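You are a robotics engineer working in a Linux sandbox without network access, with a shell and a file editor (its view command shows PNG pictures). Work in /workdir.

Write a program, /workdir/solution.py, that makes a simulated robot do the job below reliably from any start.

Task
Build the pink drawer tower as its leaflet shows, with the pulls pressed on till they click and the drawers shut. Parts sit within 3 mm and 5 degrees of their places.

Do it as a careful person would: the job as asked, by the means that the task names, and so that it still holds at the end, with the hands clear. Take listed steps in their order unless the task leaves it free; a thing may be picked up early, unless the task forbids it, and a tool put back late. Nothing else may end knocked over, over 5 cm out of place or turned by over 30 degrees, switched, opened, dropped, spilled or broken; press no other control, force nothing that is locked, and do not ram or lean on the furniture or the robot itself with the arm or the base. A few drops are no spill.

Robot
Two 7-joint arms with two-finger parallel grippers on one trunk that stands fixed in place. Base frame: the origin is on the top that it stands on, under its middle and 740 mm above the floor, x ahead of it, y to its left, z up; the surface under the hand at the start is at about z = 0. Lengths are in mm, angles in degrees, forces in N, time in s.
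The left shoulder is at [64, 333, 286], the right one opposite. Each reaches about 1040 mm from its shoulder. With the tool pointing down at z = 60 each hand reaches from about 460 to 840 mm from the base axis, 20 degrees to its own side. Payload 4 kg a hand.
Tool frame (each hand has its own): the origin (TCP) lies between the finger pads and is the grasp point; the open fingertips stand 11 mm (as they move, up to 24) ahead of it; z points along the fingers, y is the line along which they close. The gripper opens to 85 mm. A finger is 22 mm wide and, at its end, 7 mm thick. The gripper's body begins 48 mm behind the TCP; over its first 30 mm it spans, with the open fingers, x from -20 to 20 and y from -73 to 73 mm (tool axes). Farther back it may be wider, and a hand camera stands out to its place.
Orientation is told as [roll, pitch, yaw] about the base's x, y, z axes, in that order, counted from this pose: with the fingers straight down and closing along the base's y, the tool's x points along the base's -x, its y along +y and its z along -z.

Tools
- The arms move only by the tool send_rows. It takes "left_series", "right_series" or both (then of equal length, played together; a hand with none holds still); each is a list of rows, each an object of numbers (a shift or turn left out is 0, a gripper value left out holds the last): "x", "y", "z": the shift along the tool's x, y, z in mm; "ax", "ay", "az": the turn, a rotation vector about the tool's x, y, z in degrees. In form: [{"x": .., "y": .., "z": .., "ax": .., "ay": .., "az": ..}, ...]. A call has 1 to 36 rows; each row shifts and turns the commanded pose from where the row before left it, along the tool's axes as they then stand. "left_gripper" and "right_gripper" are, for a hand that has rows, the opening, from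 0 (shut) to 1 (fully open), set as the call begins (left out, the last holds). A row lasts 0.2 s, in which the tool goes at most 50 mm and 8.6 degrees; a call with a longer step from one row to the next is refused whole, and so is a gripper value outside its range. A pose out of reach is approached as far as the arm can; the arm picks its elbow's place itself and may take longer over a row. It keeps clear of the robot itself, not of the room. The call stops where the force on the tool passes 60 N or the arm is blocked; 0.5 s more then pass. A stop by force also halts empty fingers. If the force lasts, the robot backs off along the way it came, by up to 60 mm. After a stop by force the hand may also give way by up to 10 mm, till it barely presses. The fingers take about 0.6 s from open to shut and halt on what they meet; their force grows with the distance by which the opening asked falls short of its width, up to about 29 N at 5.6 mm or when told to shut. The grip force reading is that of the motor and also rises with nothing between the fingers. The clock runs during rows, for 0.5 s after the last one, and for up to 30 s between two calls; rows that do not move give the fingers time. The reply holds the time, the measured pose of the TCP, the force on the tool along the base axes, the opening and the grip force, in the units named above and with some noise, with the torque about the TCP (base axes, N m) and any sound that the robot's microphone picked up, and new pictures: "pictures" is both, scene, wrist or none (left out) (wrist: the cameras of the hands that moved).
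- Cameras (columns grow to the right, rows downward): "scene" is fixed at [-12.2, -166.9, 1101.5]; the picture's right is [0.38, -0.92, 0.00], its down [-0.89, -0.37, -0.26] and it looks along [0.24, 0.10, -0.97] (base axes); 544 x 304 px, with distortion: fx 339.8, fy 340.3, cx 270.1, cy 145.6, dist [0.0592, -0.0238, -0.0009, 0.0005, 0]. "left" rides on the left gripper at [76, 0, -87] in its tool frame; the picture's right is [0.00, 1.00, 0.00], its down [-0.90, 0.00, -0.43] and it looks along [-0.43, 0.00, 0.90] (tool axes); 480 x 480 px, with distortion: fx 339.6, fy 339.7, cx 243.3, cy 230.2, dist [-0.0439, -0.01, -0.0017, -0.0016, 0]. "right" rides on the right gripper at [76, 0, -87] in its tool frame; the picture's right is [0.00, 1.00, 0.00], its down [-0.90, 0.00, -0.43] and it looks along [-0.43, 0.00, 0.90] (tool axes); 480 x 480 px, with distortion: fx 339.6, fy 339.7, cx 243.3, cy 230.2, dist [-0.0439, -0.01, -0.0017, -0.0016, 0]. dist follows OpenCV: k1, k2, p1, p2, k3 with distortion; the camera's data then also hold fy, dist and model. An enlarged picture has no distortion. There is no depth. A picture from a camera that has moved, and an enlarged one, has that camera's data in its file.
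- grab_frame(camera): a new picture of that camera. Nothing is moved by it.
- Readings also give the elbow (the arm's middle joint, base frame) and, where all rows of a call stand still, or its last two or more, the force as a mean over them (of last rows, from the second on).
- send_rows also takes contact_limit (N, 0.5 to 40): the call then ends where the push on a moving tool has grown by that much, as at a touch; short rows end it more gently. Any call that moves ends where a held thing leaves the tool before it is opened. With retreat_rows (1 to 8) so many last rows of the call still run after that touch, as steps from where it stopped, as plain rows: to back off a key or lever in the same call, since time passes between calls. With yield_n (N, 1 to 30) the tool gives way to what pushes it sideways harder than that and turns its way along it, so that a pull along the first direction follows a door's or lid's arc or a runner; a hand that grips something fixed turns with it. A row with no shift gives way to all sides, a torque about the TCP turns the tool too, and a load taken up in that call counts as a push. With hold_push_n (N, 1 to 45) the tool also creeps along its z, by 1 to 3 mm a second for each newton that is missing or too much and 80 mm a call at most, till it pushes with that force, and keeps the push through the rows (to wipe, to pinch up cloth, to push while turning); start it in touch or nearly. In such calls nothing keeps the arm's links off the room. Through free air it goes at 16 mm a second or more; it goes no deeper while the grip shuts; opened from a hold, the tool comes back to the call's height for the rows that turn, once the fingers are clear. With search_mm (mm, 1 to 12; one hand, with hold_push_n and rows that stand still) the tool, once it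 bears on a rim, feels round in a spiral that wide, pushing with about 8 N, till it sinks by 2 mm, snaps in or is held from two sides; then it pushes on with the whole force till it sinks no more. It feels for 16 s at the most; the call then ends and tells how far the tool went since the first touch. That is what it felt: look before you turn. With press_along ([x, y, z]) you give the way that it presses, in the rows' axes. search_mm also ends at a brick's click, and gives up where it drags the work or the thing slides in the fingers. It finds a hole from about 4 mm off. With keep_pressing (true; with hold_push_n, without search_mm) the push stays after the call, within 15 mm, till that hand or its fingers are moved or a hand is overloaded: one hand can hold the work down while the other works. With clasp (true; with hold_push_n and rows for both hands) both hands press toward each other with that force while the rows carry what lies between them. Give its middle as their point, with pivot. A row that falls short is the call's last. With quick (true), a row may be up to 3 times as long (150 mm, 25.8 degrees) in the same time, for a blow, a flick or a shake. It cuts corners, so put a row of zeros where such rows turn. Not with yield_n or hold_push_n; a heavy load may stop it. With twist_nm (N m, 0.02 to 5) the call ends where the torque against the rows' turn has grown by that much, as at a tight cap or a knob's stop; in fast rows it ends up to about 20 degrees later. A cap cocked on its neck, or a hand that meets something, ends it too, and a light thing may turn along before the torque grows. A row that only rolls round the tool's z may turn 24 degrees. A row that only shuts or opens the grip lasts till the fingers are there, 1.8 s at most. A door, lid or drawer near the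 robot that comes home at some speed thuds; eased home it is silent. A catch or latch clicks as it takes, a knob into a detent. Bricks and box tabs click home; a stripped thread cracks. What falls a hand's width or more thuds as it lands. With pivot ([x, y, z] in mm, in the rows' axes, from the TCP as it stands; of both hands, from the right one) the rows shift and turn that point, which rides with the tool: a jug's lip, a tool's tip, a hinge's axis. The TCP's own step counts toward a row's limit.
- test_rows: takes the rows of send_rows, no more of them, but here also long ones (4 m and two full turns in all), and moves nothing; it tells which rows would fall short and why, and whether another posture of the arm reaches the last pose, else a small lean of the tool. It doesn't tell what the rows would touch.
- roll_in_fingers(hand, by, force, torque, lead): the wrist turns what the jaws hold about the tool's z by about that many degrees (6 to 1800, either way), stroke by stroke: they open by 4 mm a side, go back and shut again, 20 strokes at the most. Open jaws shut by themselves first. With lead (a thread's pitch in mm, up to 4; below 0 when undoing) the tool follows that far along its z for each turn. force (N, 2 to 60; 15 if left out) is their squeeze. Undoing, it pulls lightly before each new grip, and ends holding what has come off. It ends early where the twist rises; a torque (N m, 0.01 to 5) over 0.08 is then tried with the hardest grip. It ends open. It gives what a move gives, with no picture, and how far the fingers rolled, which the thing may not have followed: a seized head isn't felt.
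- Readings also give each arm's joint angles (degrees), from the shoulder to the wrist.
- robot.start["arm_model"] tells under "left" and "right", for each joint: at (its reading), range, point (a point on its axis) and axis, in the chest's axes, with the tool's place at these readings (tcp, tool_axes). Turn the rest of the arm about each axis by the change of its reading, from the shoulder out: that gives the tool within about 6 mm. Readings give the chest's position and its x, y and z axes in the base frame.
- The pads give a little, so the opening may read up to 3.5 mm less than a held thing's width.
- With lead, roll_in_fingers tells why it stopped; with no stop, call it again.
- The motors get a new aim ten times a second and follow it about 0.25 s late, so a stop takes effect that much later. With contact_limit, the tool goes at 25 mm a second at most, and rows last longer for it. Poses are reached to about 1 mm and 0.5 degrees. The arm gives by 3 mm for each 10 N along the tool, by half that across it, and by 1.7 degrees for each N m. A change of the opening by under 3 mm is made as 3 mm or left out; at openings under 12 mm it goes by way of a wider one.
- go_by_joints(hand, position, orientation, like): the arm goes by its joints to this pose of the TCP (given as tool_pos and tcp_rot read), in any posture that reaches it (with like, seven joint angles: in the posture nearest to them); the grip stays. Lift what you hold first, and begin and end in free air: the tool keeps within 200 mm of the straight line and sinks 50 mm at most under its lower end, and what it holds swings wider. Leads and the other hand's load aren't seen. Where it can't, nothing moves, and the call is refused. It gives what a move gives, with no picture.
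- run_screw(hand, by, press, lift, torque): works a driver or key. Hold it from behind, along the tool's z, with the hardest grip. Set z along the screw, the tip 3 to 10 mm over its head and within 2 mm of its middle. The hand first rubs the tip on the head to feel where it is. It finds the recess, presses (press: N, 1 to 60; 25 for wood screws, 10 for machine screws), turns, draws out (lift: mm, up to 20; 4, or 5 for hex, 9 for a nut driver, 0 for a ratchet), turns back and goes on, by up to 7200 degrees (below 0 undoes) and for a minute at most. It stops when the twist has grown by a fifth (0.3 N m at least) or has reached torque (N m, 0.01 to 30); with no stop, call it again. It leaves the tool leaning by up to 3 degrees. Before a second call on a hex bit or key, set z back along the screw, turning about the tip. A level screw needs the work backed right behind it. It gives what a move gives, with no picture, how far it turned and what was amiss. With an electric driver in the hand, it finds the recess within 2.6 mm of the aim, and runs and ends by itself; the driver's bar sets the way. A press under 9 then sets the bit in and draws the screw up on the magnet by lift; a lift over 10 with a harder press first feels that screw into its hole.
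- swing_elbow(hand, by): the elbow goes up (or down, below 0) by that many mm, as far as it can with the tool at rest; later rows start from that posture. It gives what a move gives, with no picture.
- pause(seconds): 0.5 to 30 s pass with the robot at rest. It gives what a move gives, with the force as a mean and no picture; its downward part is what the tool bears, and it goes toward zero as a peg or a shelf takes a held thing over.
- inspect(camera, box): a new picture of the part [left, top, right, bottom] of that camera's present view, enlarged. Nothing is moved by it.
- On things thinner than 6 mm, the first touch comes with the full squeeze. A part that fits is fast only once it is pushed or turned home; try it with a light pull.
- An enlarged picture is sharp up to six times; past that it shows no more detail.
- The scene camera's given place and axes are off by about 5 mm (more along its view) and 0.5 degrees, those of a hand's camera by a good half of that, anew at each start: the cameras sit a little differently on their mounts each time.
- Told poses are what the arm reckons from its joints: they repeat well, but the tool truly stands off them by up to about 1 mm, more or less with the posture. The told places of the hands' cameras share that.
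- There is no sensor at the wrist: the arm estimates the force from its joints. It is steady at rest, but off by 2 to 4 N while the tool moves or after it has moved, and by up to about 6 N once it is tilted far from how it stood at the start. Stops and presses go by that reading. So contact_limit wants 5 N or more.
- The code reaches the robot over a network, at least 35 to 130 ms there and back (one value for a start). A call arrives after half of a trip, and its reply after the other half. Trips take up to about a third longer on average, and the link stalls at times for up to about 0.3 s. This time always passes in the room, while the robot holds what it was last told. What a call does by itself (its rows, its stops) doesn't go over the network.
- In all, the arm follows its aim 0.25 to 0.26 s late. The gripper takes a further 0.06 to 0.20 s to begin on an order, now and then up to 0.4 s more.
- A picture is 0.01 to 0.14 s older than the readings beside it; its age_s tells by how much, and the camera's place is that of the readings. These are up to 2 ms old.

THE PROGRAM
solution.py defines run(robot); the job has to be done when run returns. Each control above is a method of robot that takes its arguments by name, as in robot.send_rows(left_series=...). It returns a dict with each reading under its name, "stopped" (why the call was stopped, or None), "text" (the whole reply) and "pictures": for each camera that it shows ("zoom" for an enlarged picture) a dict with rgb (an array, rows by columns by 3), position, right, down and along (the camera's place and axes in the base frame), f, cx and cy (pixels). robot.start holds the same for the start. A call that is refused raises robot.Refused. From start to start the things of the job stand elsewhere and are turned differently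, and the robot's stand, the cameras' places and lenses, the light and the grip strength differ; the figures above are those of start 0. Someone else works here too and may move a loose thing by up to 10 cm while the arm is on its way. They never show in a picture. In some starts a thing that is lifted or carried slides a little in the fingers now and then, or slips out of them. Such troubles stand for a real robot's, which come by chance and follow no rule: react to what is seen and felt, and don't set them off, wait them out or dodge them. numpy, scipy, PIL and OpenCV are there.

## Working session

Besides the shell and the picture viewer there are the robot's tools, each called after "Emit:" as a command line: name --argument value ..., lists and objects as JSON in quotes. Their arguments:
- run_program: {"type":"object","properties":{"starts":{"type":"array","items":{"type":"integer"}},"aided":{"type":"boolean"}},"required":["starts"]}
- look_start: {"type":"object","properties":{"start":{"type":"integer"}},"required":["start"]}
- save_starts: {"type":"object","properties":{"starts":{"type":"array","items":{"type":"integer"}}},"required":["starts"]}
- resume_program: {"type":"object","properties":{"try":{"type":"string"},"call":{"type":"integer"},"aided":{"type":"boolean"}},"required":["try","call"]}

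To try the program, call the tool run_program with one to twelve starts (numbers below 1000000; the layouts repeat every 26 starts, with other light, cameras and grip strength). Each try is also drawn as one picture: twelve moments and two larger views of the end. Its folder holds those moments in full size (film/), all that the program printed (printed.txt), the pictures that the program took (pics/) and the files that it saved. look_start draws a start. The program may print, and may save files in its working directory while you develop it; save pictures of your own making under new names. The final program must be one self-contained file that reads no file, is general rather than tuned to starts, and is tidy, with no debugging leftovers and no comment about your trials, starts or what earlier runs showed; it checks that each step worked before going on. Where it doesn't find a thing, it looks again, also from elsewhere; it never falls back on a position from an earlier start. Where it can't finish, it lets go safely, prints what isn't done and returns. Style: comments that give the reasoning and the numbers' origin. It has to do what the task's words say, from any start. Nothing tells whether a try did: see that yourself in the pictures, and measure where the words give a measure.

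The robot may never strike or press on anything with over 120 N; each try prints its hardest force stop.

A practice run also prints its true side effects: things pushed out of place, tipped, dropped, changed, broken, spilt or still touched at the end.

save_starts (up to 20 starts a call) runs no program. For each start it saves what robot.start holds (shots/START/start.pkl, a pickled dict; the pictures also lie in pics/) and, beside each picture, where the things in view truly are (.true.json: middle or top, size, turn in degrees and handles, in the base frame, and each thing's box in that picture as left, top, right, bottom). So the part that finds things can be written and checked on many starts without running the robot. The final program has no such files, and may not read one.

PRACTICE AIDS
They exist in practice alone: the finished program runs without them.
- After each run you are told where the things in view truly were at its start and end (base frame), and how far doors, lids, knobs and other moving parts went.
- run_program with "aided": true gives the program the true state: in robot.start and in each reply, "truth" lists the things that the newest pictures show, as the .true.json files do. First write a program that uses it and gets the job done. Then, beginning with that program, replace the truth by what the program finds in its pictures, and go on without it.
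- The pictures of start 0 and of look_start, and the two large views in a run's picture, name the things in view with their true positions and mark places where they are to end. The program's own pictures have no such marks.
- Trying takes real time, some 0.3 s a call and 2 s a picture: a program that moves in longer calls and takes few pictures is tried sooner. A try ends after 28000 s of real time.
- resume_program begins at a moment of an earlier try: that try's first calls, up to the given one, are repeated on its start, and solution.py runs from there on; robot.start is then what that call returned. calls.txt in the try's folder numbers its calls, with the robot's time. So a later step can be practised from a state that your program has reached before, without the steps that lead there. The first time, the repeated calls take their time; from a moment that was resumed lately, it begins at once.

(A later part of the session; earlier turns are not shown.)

```bash
cd /workdir && sed -n 1280,1700p solution.py
```

```text
# The hands come and go from above, so a map of heights tells all that they may meet.


class Relief:
    """How high things that are no parts may stand on each spot: the leaflets, the other kit, the room's walls.
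    Wherever a picture saw the table or a part, its line of sight is free; what no line has passed counts as taken."""

    CORNER, CELLS, CELL, UNSEEN = np.array([-200.0, -1100.0]), (240, 440), 5.0, 2000.0
    LEVELS = (300, 245, 200, 165, 135, 110, 90, 72, 56, 42, 30, 20, 11, 0)

    def __init__(self, rig):
        self.heights = np.full(self.CELLS[::-1], self.UNSEEN, np.float32)
        self.measured = self.distances = None
        # The robot hides the table on its own side, where nothing else stands.
        y = [arm.chain.shoulder[1] for arm in rig.arms]
        self.clear(np.array([[x, side] for x in (-200, 120) for side in (min(y) - 100, max(y) + 100)]), 0)

    def cells(self, points):
        return (points[..., :2] - self.CORNER) / self.CELL

    def clear(self, outline, height):
        limit = np.full_like(self.heights, self.UNSEEN)
        fill(limit, self.cells(outline), height)
        self.heights = np.minimum(self.heights, limit)

    def carve(self, picture, parts, doubt=1):
        """`doubt` is by how many pixels the camera's place may be off."""
        def solid(colour):
            return cv2.morphologyEx(np.uint8(picture.colour(colour) > 0.5), cv2.MORPH_CLOSE, disc(1))

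        def covers(part, margin):
            mask, box = np.zeros(picture.rgb.shape[:2], np.uint8), part.shape.bounds + np.outer([-1, 1], [margin, margin, 0])
            local = apply(inv(picture.pose) @ part.pose, corners(box))
            if local[:, 2].min() > 10:
                fill(mask, picture.pixel(local), 1)
            return mask

        # The height at which each pixel's line of sight ends.
        ends = np.where(cv2.morphologyEx(solid('table'), cv2.MORPH_OPEN, disc(3)), 0, self.UNSEEN).astype(np.float32)
        for part in parts:
            layers = [(cv2.dilate(solid(part.shape.colour), disc(4)) & covers(part, 4), part.top - 2)]
            if part.kind in ('wall', 'divider'):  # their wooden racks are 12 mm high at most
                layers.append((cv2.dilate(solid('board'), disc(2)) & covers(part, 70 if part.kind == 'divider' else 25), 10))
            for mask, height in layers:
                ends = np.where(mask, np.minimum(ends, height), ends).astype(np.float32)
        ends = cv2.dilate(ends, disc(doubt))
        for level in self.LEVELS:
            uv, weight = picture.ground(level, self.CORNER, self.CELLS, self.CELL)
            free = (weight > 0.005) & (cv2.remap(ends, uv, None, cv2.INTER_NEAREST) <= level)
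            self.heights[free] = np.minimum(self.heights[free], level)
        # What is less than 100 mm wide is no wall of the room, and nothing on the table is taller than a leaflet.
        wide = cv2.morphologyEx(np.uint8(self.heights == self.UNSEEN), cv2.MORPH_OPEN, disc(50 / self.CELL))
        self.heights = np.where(wide, self.heights, np.minimum(self.heights, self.LEVELS[0]))

    def from_walls(self, points):
        """How far points are from the room's walls, the leaflets and what has not been seen."""
        if self.measured is not self.heights:
            self.measured, seen = self.heights, np.uint8(self.heights < self.UNSEEN)
            self.distances = self.CELL * cv2.distanceTransform(seen, cv2.DIST_L2, cv2.DIST_MASK_PRECISE)
        return sample(self.distances, self.cells(points))

    def covers(self, picture):
        """The pixels whose lines of sight may end on something that is no part."""
        uv = np.stack(np.meshgrid(*(np.arange(2, n, 4) for n in picture.size)), -1)
        hit = np.any([sample(self.heights, self.cells(picture.on_level(uv, z))) > z + 10 for z in (0, 40, 90, 150)], axis=0)
        return cv2.resize(np.uint8(hit), tuple(picture.size), interpolation=cv2.INTER_NEAREST)

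    def near_table(self, point):
        """Whether any table has been seen within 60 mm of the point."""
        col, row = np.int32(self.cells(point))
        return self.heights[row - 12:row + 13, col - 12:col + 13].min() == 0

    def clear_under(self, part, margin=4.0, height=0.0):
        box = part.shape.bounds + np.outer([-1, 1], [margin] * 3)
        self.clear(apply(part.pose, corners(box)), height)

    @contextlib.contextmanager
    def shaved(self, parts, cells):
        """The map errs on the safe side. For a while, so many cells are taken off all that it shows near these parts."""
        heights, near = self.heights, np.zeros(self.heights.shape, np.uint8)
        for part in parts if cells else ():
            fill(near, self.cells(circle(*part.middle[:2], part.shape.radius + 80)), 1)
            self.clear_under(part, 3 * cells, max(part.bottom, 0))
        self.heights = np.where(near, np.minimum(self.heights, cv2.erode(heights, disc(cells))), heights)
        try:
            yield
        finally:
            self.heights = heights


class Terrain:
    """The heights of everything in a square, and how far points stand above them."""

    def __init__(self, solids, centre, half, cell, relief=None):
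        self.corner, self.cell, self.maps = np.asarray(centre[:2], float) - half, cell, {}
        self.heights = np.zeros((int(2 * half / cell),) * 2, np.float32)
        boxes = [box for pose, boxes in solids for box in apply(pose, corners(boxes))]
        for box in sorted(boxes, key=lambda b: b[:, 2].max()):
            fill(self.heights, (box[:, :2] - self.corner) / cell, box[:, 2].max())
        if relief:
            to_relief = np.c_[np.eye(2) * cell, self.corner - relief.CORNER] / relief.CELL
            rest = cv2.morphologyEx(relief.heights, cv2.MORPH_CLOSE, np.ones((2, 2)))
            rest = cv2.warpAffine(rest, to_relief, self.heights.shape, flags=cv2.INTER_NEAREST | cv2.WARP_INVERSE_MAP,
                                  borderValue=relief.UNSEEN)
            self.heights = np.maximum(self.heights, rest)

    def clearances(self, poses, points, margin):
        """For each pose: how far each of its points is above all that lies within `margin` of it sideways.
        Below zero, that much of each thing's rim doesn't count."""
        if margin not in self.maps:
            self.maps[margin] = (cv2.dilate if margin >= 0 else cv2.erode)(self.heights, disc(abs(margin) / self.cell))
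        poses = np.float32(poses).reshape(-1, 4, 4)
        x, y, z = np.moveaxis(poses[:, :3, :3] @ np.float32(points.T) + poses[:, :3, 3:], 1, 0)
        col, row = (np.clip(np.int32((v - np.float32(c)) / np.float32(self.cell) + 0.5), 0, len(self.heights) - 1)
                    for v, c in zip((x, y), self.corner))
        return z - self.maps[margin][row, col]

    def headroom(self, poses, points, margin):
        return self.clearances(poses, points, margin).min(1)

    def headroom_from(self, poses, points, margin):
        """The least headroom on a way. Points that begin it beside something tall are left out;
        their neighbours see to it that the way leads no nearer."""
        clearances = self.clearances(poses, points, margin)
        return clearances[:, clearances[0] > -30].min(initial=np.inf)


class World:
    """The parts, loose or built in, and all else that the hands must keep off."""

    def __init__(self, rig):
        self.rig, self.relief = rig, Relief(rig)
        self.parts, self.tower = [], []

    @property
    def loose(self):
        held = [arm.held for arm in self.rig.arms]
        return [p for p in self.parts if p not in self.tower and p not in held and not p.lost]

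    def riders(self, part):
        """A part with all that is built into it."""
        return [part] + [rider for p in self.parts if p.seat and p.seat.host is part for rider in self.riders(p)]

    def built_in(self, part):
        """The same without a part that has yet to pass its check."""
        return [p for p in self.riders(part) if p in self.tower]

    def move(self, part, pose):
        motion = pose @ inv(part.pose)
        for rider in self.riders(part):
            rider.pose = tidy(motion @ rider.pose)

    def known(self, skip=()):
        return [p for p in self.loose + self.tower if p not in skip]

    def solids(self, skip=()):
        return [p.solid for p in self.known(skip)]

    def elbow_room(self, arm, q):
        """The air between the arm and the room's walls; it is 65 mm thick up to the elbow and 50 mm at the wrist."""
        return (self.relief.from_walls(arm.chain.spine(q)[:, 8:32]) - np.interp(np.arange(24), [9, 15], [65, 50])).min(1)

    def reach(self, arm, poses):
        """Joint angles for the poses, and their slack; 2 mm of elbow room beyond the first 10 count as one degree."""
        q, slack = arm.chain.solve(poses)
        return q, np.minimum(slack, (self.elbow_room(arm, q) - 10) / 2)

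    def free_spots(self, part):
        """Bare spots of the table on which to lay a part down: roomy, off the tower and within easy reach of both arms."""
        terrain = self.terrain(skip=[part])
        room = terrain.cell * cv2.distanceTransform(np.uint8(terrain.heights < 12), cv2.DIST_L2, 5) - part.shape.radius
        bare = terrain.cell * cv2.distanceTransform(np.uint8(terrain.heights == 0), cv2.DIST_L2, 5) > part.shape.radius
        rows, cols = np.nonzero(bare & (room > 12))
        spots = np.c_[cols, rows] * terrain.cell + terrain.corner
        stretch = [abs(norm(spots - arm.chain.shoulder[:2]) - 470) for arm in self.rig.arms]
        worth = np.minimum(room[rows, cols], 70) - np.maximum(np.max(stretch, 0) - 150, 0) / 8 - np.min(stretch, 0) / 20
        fit = (spots[:, 0] > 170) & (norm(spots - self.tower[0].pose[:2, 3]) > 120 + part.shape.radius)
        while fit.any():
            best = spots[fit][worth[fit].argmax()]
            yield best
            fit &= norm(spots - best) > 120

    def terrain(self, centre=(400, 0), half=900.0, cell=4.0, skip=()):
        """By itself, the robot stops a hand a good 10 mm short of an arm's foot."""
        return Terrain(self.solids(skip) + [self.rig.trunk(11)], centre, half, cell, self.relief)

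    def floor(self, part):
        """The height of what lies under a part's middle."""
        return float(self.terrain(part.middle, 3.0, 1.0, [part]).heights.max())


# ------------------------------------------------------------------ parts that have fallen


COMPASS = np.float32(circle(0, 0, 1, 12))


class Traces:
    """What one picture shows of a part that may lie anyhow: its colour, and patches and edges that belong to nothing known."""

    def __init__(self, world, part, picture):
        self.picture, colour, known = picture, part.shape.colour, world.known([part])
        coloured = cv2.morphologyEx(np.uint8(picture.colour(colour) > 0.3), cv2.MORPH_OPEN, disc(1))
        taken, lines = world.relief.covers(picture), np.zeros_like(coloured)
        for other in (p for p in known if picture.within(picture.project(p.middle), -100) and p.kind in KIT):
            if other.shape.colour == colour:
                for box in apply(other.pose, corners(other.shape.boxes + [[-1.5], [1.5]])):
                    fill(taken, picture.project(box), 1)
                neighbours = [p.solid for p in known if 0 < norm(p.middle - other.middle) < 100]
                o = Outline(other.members, other.pose, picture, neighbours)
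                for uv, scale in zip(np.int32(o.uv + 0.5), o.scale):
                    cv2.circle(lines, uv, int(1.5 * scale + 1), 1, -1)
        shown = np.uint8(picture.open_view())
        self.patches = cv2.morphologyEx(coloured & shown & (1 - taken), cv2.MORPH_OPEN, disc(1))
        edges = np.uint8(picture.edges()[0] > 0.3) & cv2.dilate(coloured, disc(2)) & shown & (1 - lines)
        self.far = [cv2.distanceTransform(1 - mask, cv2.DIST_L2, 3) for mask in (coloured | (1 - shown), self.patches, edges)]
        self.claimed, self.scale = np.float32(lines), picture.f[0] / norm(part.middle - picture.pose[:3, 3])
        self.radius = part.shape.radius * self.scale
        self.nearest = cv2.distanceTransformWithLabels(1 - self.patches, cv2.DIST_L2, 3)[1]  # the number of the nearest patch
        self.extents = np.full((self.nearest.max() + 1, len(COMPASS)), -1e4)
        np.maximum.at(self.extents, self.nearest[self.patches > 0], np.argwhere(self.patches)[:, ::-1] @ COMPASS.T)

    def uncovered(self, uv):
        """For each cloud of pixels: by what share of the part's radius its patch stands out past it, on the average."""
        col, row = np.int32(np.clip(uv.mean(-2), 0, self.picture.size - 1)).T
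        return np.clip((self.extents[self.nearest[row, col]] - (uv @ COMPASS.T).max(-2)) / self.radius - 0.03, 0, 0.15).mean(-1)

    def gain(self, reach):
        """For each pixel: what speaks for a point of the part's edges lying there, give or take `reach` mm."""
        colour, patch, edge = (np.minimum(far / max(reach * self.scale, 2), 1) for far in self.far)
        return np.pad((2 - patch - edge - 2 * colour)[1:-1, 1:-1], 1)


def stray_poses(part, traces, gap, doubt):
    """The few poses, turned any way and about `doubt` mm from where the part was thought to be, that best account for its traces.
    Many random poses are tried, and the better ones are jiggled in ever smaller steps."""
    shape, dice, radius = part.shape, np.random.default_rng(0), part.shape.radius
    lengths = np.cumsum(shape.edges[:, 14])
    points = np.float32(shape.edges[np.searchsorted(lengths, np.linspace(0, 0.99, 70) * lengths[-1]), :3])

    def worth(poses, gains):
        cloud = points @ poses[:, :3, :3].transpose(0, 2, 1) + poses[:, None, :3, 3]
        total = -0.3 * gap(poses)
        for trace, gain in zip(traces, gains):
            uv = trace.picture.project(cloud)
            spread = (uv - uv.mean(1, keepdims=True)) / trace.radius
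            # The more of a patch it fills, the better.
            size = np.linalg.det(spread.transpose(0, 2, 1) @ spread / len(points)).clip(0) ** 0.25
            total = total + (sample(gain, uv).mean(1) + 0.8 * size - 9 * trace.uncovered(uv)) / len(traces)
        return total

    def jiggled(poses, mm, degrees):
        step = np.tile(np.eye(4), (len(poses), 1, 1))
        step[:, :3, :3] = Rotation.from_rotvec(degrees * dice.normal(size=(len(poses), 3)), degrees=True).as_matrix()
        step[:, :3, 3] = mm * dice.normal(size=(len(poses), 3))
        return poses @ shift(*shape.middle) @ step @ shift(*-shape.middle)

    # Each pose puts some point of the part on a spot at which all pictures show a patch.
    # Half of them lie about level on one of their six faces.
    spots = part.middle + dice.normal(size=(200000, 3)) * (0.6 * doubt + 0.4 * radius)
    spots[:, 2] = 180 * dice.uniform(0, 1, len(spots)) ** 2  # the finished tower is 180 mm high
    odds = 1e-4 + np.prod([0.02 + sample(np.float32(t.patches), t.picture.project(spots)) for t in traces], axis=0)
    count = 40000
    yaws = Rotation.from_rotvec(dice.uniform(0, 2 * np.pi, (count, 1)) * Z)
    poses = np.tile(np.eye(4), (count, 1, 1))
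    poses[:, :3, :3] = (yaws * Rotation.create_group('O')[dice.integers(24, size=count)]).as_matrix()
    poses = jiggled(poses, 0, dice.choice([4, 25], (count, 1)))
    poses[:, :3, 3] = dice.choice(spots, count, p=odds / odds.sum())
    poses[:, :3, 3] -= (poses[:, :3, :3] @ dice.choice(points, count)[..., None])[..., 0]
    for share, keep in ((0.2, 1200), (0.1, 600), (0.05, 300)):
        gains = [t.gain(share * radius) for t in traces]
        worths = np.concatenate([worth(some, gains) for some in np.array_split(poses, len(poses) // 2000 + 1)])
        poses, worths = poses[np.argsort(-worths)[:keep]], -np.sort(-worths)[:keep]
        for _ in range(14400 // keep):
            size = share * dice.uniform(0, 0.6, (keep, 1))
            trials = jiggled(poses, size * radius, np.degrees(size))
            values = worth(trials, gains)
            poses[values > worths], worths = trials[values > worths], np.maximum(values, worths)
    kept = []
    for pose in poses[np.argsort(-worths)]:
        if len(kept) < 12 and all(tree.query(apply(pose, shape.hull))[0].max() > 0.1 * radius + 1 for _, tree in kept):
            kept.append((tidy(pose), spatial.cKDTree(apply(pose, shape.edges[:, :3]))))
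    return [pose for pose, _ in kept]


def fit_any(world, part, pictures, doubt, guesses=()):
    """The best fit to a part that may lie any way. Turned round or over it looks much the same, so those ways are tried too,
    and so are all plain ways of lying on the table. The right way up is favoured a little."""
    shape, others = part.shape, world.solids([part])
    traces = {picture: Traces(world, part, picture) for picture in pictures}
    terrain = Terrain(others, part.middle, 3 * doubt + 2 * shape.radius, 2.0)
    reach, middle = 3 + shape.radius / 15, shift(*shape.core)

    def gap(poses):
        """0 for a part that rests on something, up to 1 for one that hovers and up to 2 for one that is sunk into it."""
        over, under = (terrain.headroom(poses, shape.hull[::2], margin) for margin in (2, -2))
        return ramp(over, 2, 20) + 2 * ramp(under, -3, -11)

    def fit_from(pose):
        fit = best_fit(part.members, pose, pictures, (5, 5, 5, 10, 10, 10), others, shift(*(pose @ middle)[:3, 3]),
                       {k: (reach, reach / 3) for k in range(3)}, 1)
        # An edge of a known part is no sign of this one, but the two may lie side by side.
        claimed = sum(sample(traces[o.picture].claimed, uv) @ w for o, uv, w in fit.pairs)
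        loss = fit.match * max(claimed / (1e-6 + sum(w.sum() for *_, w in fit.pairs)) - 0.15, 0)
        fit.match, fit.merit = fit.match - loss, fit.merit - fit.seen * loss
        return fit

    def worth(fit):
        bare = np.mean([trace.uncovered(picture.project(apply(fit.pose, shape.hull))) for picture, trace in traces.items()])
        return fit.merit + abs(fit.merit) * (0.15 * fit.pose[2, 2] - 0.5 * gap(fit.pose)[0] - 6 * bare)

    def best(poses):
        return max(map(fit_from, poses), key=worth)

    found = Part(part.kind, best(stray_poses(part, traces.values(), gap, doubt) + list(guesses)).pose)
    turned = [found.pose @ middle @ turn(Z, yaw) @ turn(X, flip) @ inv(middle) for yaw in range(0, 360, 90) for flip in (0, 180)]
    lying_ways = [way for rest in ALL_RESTS[part.kind] for way in turnings(Part(part.kind, levelled(found, rest)))]
    plain = sorted((fit_resting(way, pictures, others, 8, 24) for way in lying_ways), key=merit)
    return best(turned + [fit.pose for fit in plain[-3:]])


# ------------------------------------------------------------------ choosing a grip

# Where a part can be pinched: a frame whose y is the closing line, the half sizes of what lies between the pads,
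# and a bonus for holding it near its middle.
PINCHES = dict(
    base=[(flat(0, 54.5, 13), (11, 1.5, 5), 0)],
    wall=[(flat(0, 0, 17, 90), (19, 6, 17), 0)],
    drawer=[(flat(0, -52.6, 22), (11, 1.4, 8), 0), (flat(0, 52.6, 22), (11, 1.4, 8), -0.1), (flat(0, 0, 18, 90), (19, 38, 12), 0)]
    + [(flat(k * 36.6, y, 22, 90), (11, 1.4, 8), -0.2) for k in (-1, 1) for y in (-18, 18)],
    divider=[(flat(0, 0, 17), (15, 1.5, 8), 0)],
    shelf=[(flat(k * 37.75, 0, 4, 90), (15, 13.25, 4), 0) for k in (-1, 1)]
    + [(flat(0, -46.25, 4), (11, 9.75, 4), -0.2), (flat(0, 44.25, 4), (11, 11.75, 4), -0.3)],
    top=[(flat(0, -4.5, 11), (11, 9.2, 5), 0), (flat(0, 21.2, 11), (11, 34.8, 5), -0.1),
         (flat(0, -49.2, 11), (15, 6.8, 5), -0.4)],
    pull=[(flat(0, -1, 5.25, 90), (6.5, 13, 5.25), 0), (flat(0, -5, 5.25), (5, 10.5, 5.25), -0.2)],
    cup=[(flat(0, 0, 36, yaw), (2, 21, 12), 0) for yaw in range(0, 180, 30)])

# Poorer pinches for parts that have fallen over: a frame and half sizes as above, and the spots (x, z) in that frame to which
# a corner of the pads may reach. Those that close along a part's length let the hand turn it upright; the others only move it.
MAKESHIFTS = dict(
    wall=[(flat(0, y, 41), (1, 3, 6.5), (-4.5, 4.5), (3, 5, 7, 9)) for y in (-PEG_Y, PEG_Y)]
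    + [(shift(z=17) @ turn(X, 90), (6, 17, 19), (-4, 4), (-11, 11))],
    divider=[(flat(0, 0, 12.5, 90), (1.3, 34.5, 8.5), (-0.4, 0.4), (-11, 5, 7, 11)),
             (shift(z=12.5) @ turn(X, 90), (15, 12.5, 1.3), (-11, 11), (-0.4, 0.4))],
    drawer=[(shift(z=15) @ turn(X, 90), (38, 15, 54), (-24, 24), (-40, 40))],
    cup=[(flat(0, 0, 24, 90), (2, 21, 24), (-14, -8, 8, 14), (-12, -6, 0, 6, 12))])


def opening_for(width):
    """5 mm of air on either side; under 12 mm the fingers would first swing wider."""
    return float(np.clip(width + 10, 14, 85))


@functools.cache
def finger_points(opening):
    boxes = finger_boxes(opening)
    slim = boxes[:, 1, 2] > tip_ahead(opening) - 20
    return np.vstack([skin(boxes[slim], 4), skin(boxes[~slim], 9)])


WRIST_POINTS = skin(WRIST_BOXES, 16)


@dataclasses.dataclass
class Grips:
    """Tool poses in a part's frame, each with the width gripped and a cost that grows as the pads' area shrinks."""
    poses: np.ndarray
    widths: np.ndarray
    costs: np.ndarray

    @staticmethod
    def of(rows):
        return Grips(*map(np.array, zip(*rows)))


def face_points(half_x, half_z):
    return np.stack(np.meshgrid(np.linspace(-half_x, half_x, 21), [0], np.linspace(-half_z, half_z, 21)), -1).reshape(-1, 3)


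def proper_grips(kind):
    """The pads lie flat whichever way the tool leans about the closing line."""
    for frame, (half_x, half_y, half_z), bonus in PINCHES[kind]:
        face, full = face_points(half_x, half_z), min(1, 11 / half_x) * min(1, 9 / half_z)
        offsets = dict(pull=np.arange(-12, 13, 2), cup=[0]).get(kind, [0, 11 - half_x, half_x - 11] if half_x > 11 else [0])
        for lean, side, offset in itertools.product(np.arange(0, 360, 7.5), (0, 180), offsets):
            tool = turn(Y, lean) @ DOWN @ turn(Z, side) @ shift(offset)
            local = apply(inv(tool), face)
            depths = local[abs(local[:, 0]) <= 11, 2]
            for tip in np.arange(min(depths.max(), depths.min() + 20), depths.min() + 3.5, -max(0.8, half_z / 8)):
                share = np.sum(depths <= tip) / len(face) / full
                if share > 0.22:
                    cost = 0.01 * abs(offset) - bonus - np.log(min(share, 1))
                    yield frame @ tool @ shift(z=tip - tip_ahead(2 * half_y)), 2 * half_y, cost


def makeshift_grips(kind):
    for frame, (half_x, half_y, half_z), xs, zs in MAKESHIFTS.get(kind, []):
        for lean, side, edge, x, z in itertools.product(np.arange(0, 360, 7.5), (0, 180), (-11, 11), xs, zs):
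            tip = shift(x, 0, z) @ turn(Y, lean) @ DOWN @ turn(Z, side) @ shift(edge)
            local = apply(inv(tip), face_points(half_x, half_z))
            area = 4 * half_x * half_z * np.mean((abs(local[:, 0]) <= 11) & (abs(local[:, 2] + 15) <= 15))
            if area > 2.5:
                yield frame @ tip @ shift(z=-tip_ahead(2 * half_y)), 2 * half_y, 3 + 0.5 * np.log(200 / area)


@functools.cache
def grips_of(kind, makeshift=False):
    return Grips.of([*proper_grips(kind), *(makeshift_grips(kind) if makeshift else ())])


def rough_grips(part):
    """Grips across a small part's outline, however it lies; it may turn in them, so they only serve to get it into the open."""
    hull = apply(part.pose, part.shape.hull)
    for yaw, pitch, cant in itertools.product(range(0, 360, 15), (0, -20, 20, -42, 42), (0, -15, 15)):
        tool = shift(*hull.mean(0)) @ tool_at(yaw, pitch) @ turn(X, cant)
        local = apply(inv(tool), hull)
        width, middle = 2.0 * round(np.ptp(local[:, 1]) / 2), (local[:, 1].min() + local[:, 1].max()) / 2
        for offset, tip in itertools.product((0, -5, 5, -9, 9), (6, 4, 2, 0)):
            cost = 3 + (abs(offset) - tip + width) / 10
            yield inv(part.pose) @ tool @ shift(offset, middle, tip - tip_ahead(width)), width, cost
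```

```bash
cd /workdir && sed -n 1700,2120p solution.py
```

```text
            yield inv(part.pose) @ tool @ shift(offset, middle, tip - tip_ahead(width)), width, cost


def lean_of(tools):
    return np.degrees(np.arccos(np.clip(-tools[..., 2, 2], -1, 1)))


def drawn_back(tools):
    """The tool poses 25 mm back along the way that fingers come to a part: from above, but parallel to their pads."""
    across, out = tools[..., :3, 1], tools.copy()
    out[..., :3, 3] += 25 * unit(Z - across * across[..., 2:])
    return out


def room_costs(world, part, pose, grips, widths):
    """How well a hand can come to a part at some pose with each grip.
    Infinite where it would come within 1.5 mm of something; less room than 4, 10 or 25 mm costs a little."""
    tools, around = pose @ grips, world.terrain(pose[:3, 3], 330, 1.0, [part])
    cost, back = np.where(lean_of(tools) < 61, (lean_of(tools) / 35) ** 2, np.inf), drawn_back(tools)
    ways = unit((back - tools)[:, :3, 3])
    _, firsts, groups = np.unique(np.c_[widths, np.round(12 * ways)], axis=0, return_index=True, return_inverse=True)
    for group, first in enumerate(firsts):
        shut, apart = finger_points(widths[first]), finger_points(opening_for(widths[first]))
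        tips = shut[shut[:, 2] > shut[:, 2].max() - 1]
        # The part itself is mapped as the fingers meet it, and raised out of the map's floor.
        slope = np.degrees(np.arccos(min(1, ways[first, 2])))
        level = shift(z=400) @ turn(unit(np.cross(ways[first], Z)), slope) @ shift(*-pose[:3, 3])
        itself = Terrain([(level @ pose, part.shape.boxes)], (0, 0), 150, 1.0)
        tests = [(around, tools, tips, 1.5, 0.8, np.inf), (itself, level @ tools, apart, 1.5, 0.8, np.inf),
                 (around, tools, apart, 1.5, 0.8, np.inf), (around, tools, shut, 1.5, 0.8, np.inf),
                 (around, tools, WRIST_POINTS, 8, 6, np.inf), (around, tools, WRIST_POINTS, 25, 20, 0.4),
                 (around, tools, apart, 4, 0.8, 0.4), (around, tools, apart, 10, 0.8, 0.15)]
        if ways[first, 2] < 0.995:
            tests += [(around, back, apart, 1.5, 0.8, np.inf), (around, back, WRIST_POINTS, 8, 6, np.inf)]
        for terrain, poses, points, margin, air, fine in tests:
            open_ones = np.flatnonzero((groups.ravel() == group) & np.isfinite(cost))
            for some in np.array_split(open_ones, len(open_ones) // 300 + 1):
                cost[some] += np.where(terrain.headroom(poses[some], points, margin) < air, fine, 0)
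    return cost


def reach_cost(world, arm, tools):
    """Infinite for poses out of the arm's reach, there or 50 mm higher; being near a joint's end costs a little."""
    rounded = np.round(tools.reshape(-1, 16) / ([0.01, 0.01, 0.01, 12] * 4))  # poses within 12 mm are worked out only once
    _, first, back = np.unique(rounded, axis=0, return_index=True, return_inverse=True)
    room = np.minimum(*(world.reach(arm, shift(z=z) @ tools[first])[1] for z in (0, 50)))[back.ravel()]
    return np.where(room > 4, 0.8 * np.maximum(1 - room / 20, 0) ** 2, np.inf)


def grip_costs(world, part, pose, grips, fit=True):
    """For each arm and each grip: the cost of holding the part at this pose. Only the grips that are `fit` are tried."""
    costs = np.full((2, len(grips.poses)), np.inf)
    some = np.flatnonzero(fit & (lean_of(pose @ grips.poses) < 61))
    room = room_costs(world, part, pose, grips.poses[some], grips.widths[some])
    some, room = some[np.isfinite(room)], room[np.isfinite(room)]
    if len(some):
        costs[:, some] = [room + reach_cost(world, arm, pose @ grips.poses[some]) for arm in world.rig.arms]
    return costs


class Seat:
    """Where a part is to go: `place` in the frame of the part `host`, or on the table if that is None.
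    It meets its guides `entry` mm above, and belongs to a `step` of the leaflet."""

    def __init__(self, place, host=None, entry=0.0, step=None):
        self.place, self.host, self.entry, self.step = place, host, entry, step

    @property
    def goal(self):
        return self.host.pose @ self.place if self.host else self.place

    def miss(self, pose):
        """The shift and the turn by which a pose is off."""
        return six_of(inv(self.goal) @ pose)


@dataclasses.dataclass
class Plan:
    """Which arm takes which part by which grip (the tool's pose on the part), and to which seat."""
    arm: Arm
    part: Part
    grip: np.ndarray
    width: float
    seat: Seat
    cost: float


def plan_move(world, part, grips, seats, stops=(), shunned=()):
    """The first move on a part's best way to one of the seats, or None. On the way it may be laid down at up to three
    of the stops and be taken anew. The arms of the `shunned` plans cost more, above all with like grips."""
    fit = bool(stops) | np.any([lean_of(seat.goal @ grips.poses) < 61 for seat in seats], axis=0)
    here = grip_costs(world, part, part.pose, grips, fit) + grips.costs
    if np.isinf(here).all():
        return None
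    for old in (plan for plan in shunned if plan.part is part):
        alike = (np.einsum('nij,ij->n', grips.poses[:, :3, :3], old.grip[:3, :3]) > 2.8) & (grips.widths == old.width)
        here[world.rig.arms.index(old.arm)] += 0.4 + 1.1 * alike
    fit = bool(stops) | np.isfinite(here).any(0)
    # A poor grip counts twice at a seat, where the part has to keep its place in the fingers.
    ends = ways = [(seat, grip_costs(world, part, seat.goal, grips, fit) + grips.costs * (grips.costs > 2)) for seat in seats]
    halts = [(stop, grip_costs(world, part, stop.goal, grips)) for stop in stops]
    for _ in range(3):
        onward = np.min([costs for _, costs in ways], axis=0) + grips.costs
        ways = ends + [(stop, costs + 2 + (costs + onward).min()) for stop, costs in halts]
    seat, total = min(((seat, here + costs) for seat, costs in ways), key=lambda way: way[1].min())
    if np.isinf(total).all():
        return None
    side, k = np.unravel_index(total.argmin(), total.shape)
    return Plan(world.rig.arms[side], part, grips.poses[k], grips.widths[k], seat, total.min())


# ------------------------------------------------------------------ getting about


class Pilot:
    """Moves the arms through free air."""

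    # By how much a way may rise, and be drawn towards the middle of the arm's reach; the shorter detours come first.
    DETOURS = sorted(itertools.product((0, 30, 70, 120, 180, 250, 330, 420), (0, 70, 160, 300)), key=lambda d: d[0] + 0.6 * d[1])

    def __init__(self, world):
        self.world, self.rig, self.parked = world, world.rig, set()

    def unfold(self):
        """Draws each hand up and back along its own arm, where the way must be free, and sets its elbow upright."""
        for arm in self.rig.arms:
            bearing, radius, z = arm.chain.polar(arm.aim)
            arm.slide(25 * Z)
            arm.line(arm.chain.at_polar(arm.aim, bearing, min(radius, 330), 400))
        for arm in self.rig.arms:
            goal = arm.aim @ turn(Z, -arm.chain.handed * arm.chain.solve([arm.aim])[0][0, 6])
            self.take_posture(arm, goal, arm.chain.solve([goal])[0][0])
            self.parked.add(arm)

    def take_posture(self, arm, pose, q):
        angles = Rotation.from_matrix((pose @ DOWN)[:3, :3]).as_euler('xyz', degrees=True)
        with contextlib.suppress(self.rig.robot.Refused):
            self.rig.call('go_by_joints', hand=arm.name, position=pose[:3, 3].tolist(), orientation=angles.tolist(),
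                          like=q.tolist())
        arm.aim = arm.pose

    def clear(self, arm, terrain, poses, margin, air):
        """Whether the arm can go through the poses and keep so much air over all that is within `margin` of the hand."""
        q, room = self.world.reach(arm, poses)
        reached = room.min() > min(1, room[0] - 1) and np.all(abs(np.diff(q[:, 6])) < 60)
        return reached and terrain.headroom_from(poses, arm.points, margin) >= air

    def arch(self, arm, start, goal, terrain):
        """The lowest way between two poses that keeps well over everything: up, round the shoulder and down, if need be with
        the hand upright. A long way also keeps 70 mm over the table, for someone may have moved a part into it."""
        chain, points, clear = arm.chain, arm.points, functools.partial(self.clear, arm, terrain)
        snug = min(2, *(terrain.headroom_from(pose, points, 4) for pose in (start, goal))) - 1
        straight = [start] + between(start, goal, 12, 5)
        if norm(rotvec(inv(start) @ goal)) < 25 and len(straight) < 16 and clear(straight, 8, arm.air - 7):
            return between(start, goal, 25, 7)
        polars = chain.polar(start), chain.polar(goal)
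        upright = [flat(*pose[:3, 3], yaw_of(pose @ DOWN)) @ DOWN for pose in (start, goal)]
        for margin, ends, (rise, draw) in itertools.product((24, 12, 4), ((start, goal), upright), self.DETOURS):
            least = [pose[2, 3] + max(0, 70 - apply(pose, points)[:, 2].min()) for pose in ends]
            a, b = (chain.at_polar(pose, bearing, radius + np.clip(380 - radius, -draw, draw), max(z, min(least) + rise))
                    for pose, (bearing, radius, _), z in zip(ends, polars, least))
            if terrain.headroom([a, b], points, margin).min() < arm.air or self.world.reach(arm, [a, b])[1].min() < 1:
                continue
            across = chain.swing(a, b, arm.joints[6])
            # Slanting legs begin with a lift, to come out from between the neighbours.
            up, down = (between(p, shift(z=min(40, (top - p)[2, 3])) @ p, 25, 7) for p, top in ((start, a), (goal, b)))
            up, down = up + between(up[-1], a, 25, 7), down + between(down[-1], b, 25, 7)
            if clear([a] + across, margin, arm.air) and clear([start] + up, 4, snug) and clear([goal] + down, 4, snug):
                return up + across + down[::-1] + [goal]
        return None

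    def sidestep(self, arm, pose, terrain):
        """The shortest level way from a pose in a nook to one with room all round; just the pose if there is none."""
        for margin, length, bearing in itertools.product((24, 12), (0, 30, 60, 100), range(0, 360, 30)):
            way = [pose] + between(pose, shift(*apply(turn(Z, bearing), length * X)) @ pose, 15, 7)
            if terrain.headroom(way[-1], arm.points, margin)[0] >= arm.air and self.clear(arm, terrain, way, 0, 8):
                return way
        return [pose]

    def route(self, arm, goal, terrain):
        """The poses of a way to the goal, or None."""
        path = self.arch(arm, arm.aim, goal, terrain)
        if path:
            return path
        out, back = (self.sidestep(arm, pose, terrain) for pose in (arm.aim, goal))
        path = self.arch(arm, out[-1], back[-1], terrain)
        return path and out[1:] + path + back[-2::-1]

    @staticmethod
    def gap(spines, others):
        """The air between two arms. Their feet can't give way, and are left to the map of heights."""
        return spatial.cKDTree(others[:, 8:].reshape(-1, 3)).query(spines[:, 8:].reshape(-1, 3))[0].min() - 110

    def make_way(self, arm, poses):
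        """Parks the other arm high, near its own shoulder and as far as may be from these poses of `arm`."""
        other = self.rig.other(arm)
        spines, here = arm.chain.spine(arm.chain.solve(poses)[0]), arm.chain.spine(arm.joints)
        air, least = (self.gap(s, other.chain.spine(other.joints)) for s in (spines, here))
        if other in self.parked and air > 50:
            return
        terrain, side = self.world.terrain(), np.sign(other.chain.shoulder[1])
        spots = np.array([other.chain.at_polar(tool_at(side * bearing + 180 + roll, 0), side * bearing, radius, z)
                          for bearing in range(-50, 110, 10) for radius, z in ((290, 420), (380, 420), (380, 560))
                          for roll in (-90, 0, 90)])
        q, room = self.world.reach(other, spots)
        gaps = np.array([self.gap(spines, spine[None]) for spine in other.chain.spine(q)])
        better = gaps > (air + 5 if other in self.parked else min(air, 20) - 5)
        fit = better & (room > 10) & (terrain.headroom(spots, other.points, 24) > 30)
        for k in [k for k in np.argsort(0.1 * abs(q - other.joints).max(1) - np.minimum(gaps, 220)) if fit[k]][:12]:
            path = self.route(other, spots[k], terrain)
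            if path and self.gap(other.chain.spine(other.chain.solve(path)[0]), here) > min(least - 10, 0):
                self.follow(other, path)
                self.parked.add(other)
                air = gaps[k]
                break
        if air < -15:  # the links are slimmer than reckoned, and the arms keep clear of each other by themselves
            raise NoWay('the other arm has nowhere to go')

    def safe_run(self, arm, postures, poses):
        """For each posture: through how many poses the elbow stays high and off the walls, and the joints off their ends."""
        q = arm.chain.track(postures, poses).reshape(-1, 7)
        least = min(14, self.world.elbow_room(arm, arm.joints)[0] - 2)
        sideways = abs(np.sin(np.radians(q[:, 1])) * np.sin(np.radians(q[:, 2])))
        safe = (self.world.elbow_room(arm, q) > least) & (arm.chain.slack(q) > 1) & (sideways < 0.3)
        return np.cumprod(safe.reshape(-1, len(poses)), axis=1).sum(1)

    def follow(self, arm, path, beyond=()):
        """Goes along a path, and on the way sets the elbow anew before it drifts too far.
        The last posture also serves for the poses `beyond`."""
        poses, fresh = path + list(beyond), False
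        while poses:
            run = self.safe_run(arm, arm.joints, poses)[0]
            if run < min(len(poses), 6) and not fresh:
                postures = arm.chain.postures(arm.aim)
                postures = postures[self.world.elbow_room(arm, postures) > 14]
                runs, fresh = self.safe_run(arm, postures, poses) if len(postures) else [0], True
                if max(runs) > run:
                    self.take_posture(arm, arm.aim, postures[np.argmax(runs)])
                continue
            ahead = len(poses) - len(beyond)
            if ahead == 0 and (run == len(poses) or fresh):
                break
            if run == 0:
                raise NoWay(f'the {arm.name} elbow has no room')
            leg = poses[:min(ahead, run if run == len(poses) else max(1, run - 2))]
            stopped = arm.send(leg) or not arm.arrived and arm.send([arm.aim] * 4)
            if stopped:
                raise Setback(f'the {arm.name} arm was stopped: {stopped}')
            if not arm.arrived:
                arm.aim = arm.pose
                raise NoWay(f'the {arm.name} arm fell short')
            poses, fresh = poses[len(leg):], False

    def go(self, arm, goal, then=None):
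        """Takes the arm to a pose in free air, from which it may go straight on to the pose `then`."""
        path = self.route(arm, goal, self.world.terrain())
        if path is None:
            raise NoWay(f'no way for the {arm.name} arm')
        beyond = [] if then is None else between(goal, then, norm((then - goal)[:3, 3]) / 2.5 + 1, 180)
        self.make_way(arm, [arm.aim] + path + beyond)
        self.parked.discard(arm)
        self.follow(arm, path, beyond)

    def above(self, arm, pose, least=25.0):
        """The pose raised till the hand and its load are in free air."""
        terrain = self.world.terrain(pose[:3, 3], 360, 2.0)
        rises = [max(least, arm.air + 1 - terrain.headroom(pose, arm.points, margin)[0]) for margin in (12, 6, 2)]
        return shift(z=next((r for r in rises if r < 140), 70)) @ pose

    def rise(self, arm):
        """Lifts a hand into free air from wherever it has come to stand."""
        arm.aim = arm.pose
        if self.world.terrain(arm.aim[:3, 3], 360, 2.0).headroom(arm.aim, arm.points, 6)[0] < arm.air:
            arm.line(self.above(arm, arm.aim, 10), 8)

    def view(self, arms, target, distance, unlike=(), slant=0.0, toward=(0, 0, 0)):
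        """Takes a hand camera to where it sees the target clear of the fingers, from about `distance`, and `slant` degrees
        off the vertical, if it can be `toward` some side. The hand is turned otherwise than in the poses `unlike`."""
        terrain, choices = self.world.terrain(), []
        tools = np.array([tool_at(heading, pitch) for heading in range(0, 360, 20) for pitch in (-20, -8, 2, 14, 32, 50)])
        for arm in arms:
            sight = tools[:, :3, :3] @ arm.camera[:3, :3] @ unit([0, -0.2, 1])
            cost = 2.5 * (np.arccos(np.clip(-sight[:, 2], -1, 1)) - np.radians(slant)) ** 2
            cost += (lean_of(tools) / 60) ** 2 - 6 * sight @ toward
            for pose in unlike:
                cost += np.maximum(tools[:, :3, 0] @ pose[:3, 0] + 0.4, 0) ** 2
            for stretch in (1, 1.25, 1.55, 0.85):
                poses = tools.copy()
                poses[:, :3, 3] = target - stretch * distance * sight - tools[:, :3, :3] @ arm.camera[:3, 3]
                q, room = self.world.reach(arm, poses)
                total = cost + 3 * abs(np.log(stretch)) + abs(q - arm.joints).max(1) / 500 + np.maximum(1 - room / 25, 0)
                total += 0.4 * (terrain.headroom(poses, arm.points, 24) < 20) + 0.3 * (arm in self.parked)
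                fit = (room > 6) & (sight[:, 2] < -0.7) & (terrain.headroom(poses, arm.points, 12) > arm.air)
                choices += [(c, arm, pose) for c, pose in zip(total[fit], poses[fit])]
        for _, arm, pose in sorted(choices, key=lambda c: c[0])[:8]:
            with contextlib.suppress(NoWay):
                self.go(arm, pose)
                return arm
        return None


# ------------------------------------------------------------------ the first look round


def look_at(arm, points):
    """A picture of these points, enlarged if they fill only part of the view."""
    view = arm.foresee(arm.pose)
    uv = view.project(points)
    least = max(40, 40 * view.f[0] / norm(points.mean(0) - view.pose[:3, 3]))  # over 6 pixels to the mm, bevels blur the edges
    middle, half = (uv.min(0) + uv.max(0)) / 2, max(np.ptp(uv, axis=0).max() / 2 + 10, least)
    if half > 170:
        return arm.snap()
    middle = np.clip(middle, half, arm.sample.size - half - 1)
    return arm.snap(np.r_[middle - half, middle + half])


def around(part, margin=12.0):
    return apply(part.pose, corners(part.shape.bounds + np.outer([-1, 1], [margin, margin, 0])))


class Scout:
    """Finds the parts and keeps track of them."""

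    PITCH, HEIGHT = 170.0, 420.0  # pictures from this height and this far apart show each spot steeply about three times

    def __init__(self, pilot):
        self.pilot, self.world, self.rig = pilot, pilot.world, pilot.rig
        self.nodes = np.array([(x, y, 0) for x in 140 + self.PITCH * np.arange(4) for y in self.PITCH * np.arange(-5, 6)])

    def tour(self, nodes):
        """Pictures of these spots, each arm taking those on its side."""
        pictures = []
        for arm in sorted(self.rig.arms, key=lambda a: a in self.pilot.parked):
            mine = [n for n in nodes if (n[1] > 0) == (arm.chain.shoulder[1] > 0)]
            while mine:
                node = mine.pop(int(np.argmin([norm(n - arm.aim[:3, 3]) for n in mine])))
                if self.world.relief.near_table(node):
                    looker = self.pilot.view([arm], node, self.HEIGHT)
                    looker = looker or self.pilot.view([self.rig.other(arm)], node, self.HEIGHT)
                    if looker:
                        pictures.append(looker.snap())
                        self.world.relief.carve(pictures[-1], self.world.parts)
        return pictures

    def missing(self):
        return [kind for kind in KIT if sum(p.kind == kind for p in self.world.parts) < KIT[kind]]

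    def survey(self):
        """Looks round the hands' first places, then round each part found, and farther out while any is missing."""
        world, start = self.world, self.rig.robot.start
        hints, reach, todo = np.array([arm.pose[:3, 3] * [1, 1, 0] for arm in self.rig.arms]), 260, self.nodes
        overviews = [Picture(start['pictures']['scene'])]
        self.pilot.unfold()
        overviews.append(Picture(self.rig.robot.grab_frame(camera='scene')['pictures']['scene']))
        pictures = [arm.snap() for arm in self.rig.arms]
        for picture in overviews + pictures:
            world.relief.carve(picture, [], 2)
        calibrated = False
        while reach < 700:
            near = norm(todo[:, None] - hints).min(1) < reach
            fresh, todo = self.tour(todo[near]), todo[~near]
            pictures += fresh
            if fresh and not calibrated:
                calibrated = self.calibrate_both(pictures)
            if fresh and calibrated:
                # A part that was first seen at the edge of a picture is measured again from the better views.
                world.parts = [p for p in world.parts if confirm(p, pictures, 6.0) and p.match > 0.5]
                world.parts += search(self.missing(), pictures, world.parts)
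            if not fresh and not self.missing():
                break
            hints = np.array([p.middle * [1, 1, 0] for p in world.parts] or hints)
            reach = 150 if fresh else reach + self.PITCH
        for part in world.parts:
            part.pose = fit_resting(part, best_views(pictures, part, 3), world.solids([part])).pose
        world.relief = Relief(self.rig)
        for picture in overviews:
            world.relief.carve(picture, [], 5)
        self.add_holders(pictures)
        for picture in pictures:
            world.relief.carve(picture, [p for p in world.parts if p.kind != 'rack'])
        for part in world.parts:
            world.relief.clear_under(part)

    def add_holders(self, pictures):
        """Notes the wooden rack under each wall that stands in one, and the board round the dividers."""
        world = self.world
        walls, dividers = ([p for p in world.loose if p.kind == kind and np.allclose(p.pose[2], RESTS[kind][0][2], atol=0.7)]
                           for kind in ('wall', 'divider'))
        racks = [Part('rack', flat(*p.pose[:2, 3], 0, yaw_of(p.pose))) for p in walls]
        noted = [p.middle for p in world.parts if p.kind == 'rack']
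        world.parts += [rack for rack in racks if all(norm(rack.middle - middle) >= 4 for middle in noted)]
        boards = [p.solid for p in world.parts if p.kind == 'board']
        if any(all(box_distance(apply(inv(pose), d.pose[None, :3, 3]), boxes) > 0 for pose, boxes in boards) for d in dividers):
            world.parts.append(find_board(dividers, pictures))

    def calibrate_both(self, pictures):
        """Calibrates the hands' cameras on the plates that the pictures show; till then two views may differ by 12 mm."""
        plates = search(['base', 'shelf', 'top'], pictures, [], doubt=14.0)
        if not (plates and all(self.calibrate(arm, plates) for arm in self.rig.arms)):
            return False
        for picture in pictures:
            picture.mount = picture.arm.mount
        return True

    def calibrate(self, arm, plates):
        """Finds how the camera really sits on the hand, from views of one plate with the hand turned four ways."""
        for plate in sorted(plates, key=lambda p: abs(arm.chain.polar(p.pose)[1] - 430) + abs(p.pose[0, 3] - 320))[:3]:
            pictures, poses = [], []
            while len(poses) < 4 and self.pilot.view([arm], plate.middle, 230, unlike=poses):
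                poses.append(arm.pose)
                pictures.append(look_at(arm, around(plate, 15)))
            ways = [[fit_resting(p, [picture], reach=12, play=(6, 0.5), count=2) for picture in pictures]
                    for p in turnings(plate)[::2]]
            fits = [f for f in max(ways, key=lambda way: sum(map(merit, way))) if f.match > 0.45]
            if len(fits) >= 3:
                mount, plate.pose = fit_mount(fits)
                for picture in pictures:
                    picture.mount = mount
                proof = fit_resting(plate, pictures, reach=3, play=(0.3, 0.1))
                if proof.match > 0.5:
                    arm.mount = mount
```

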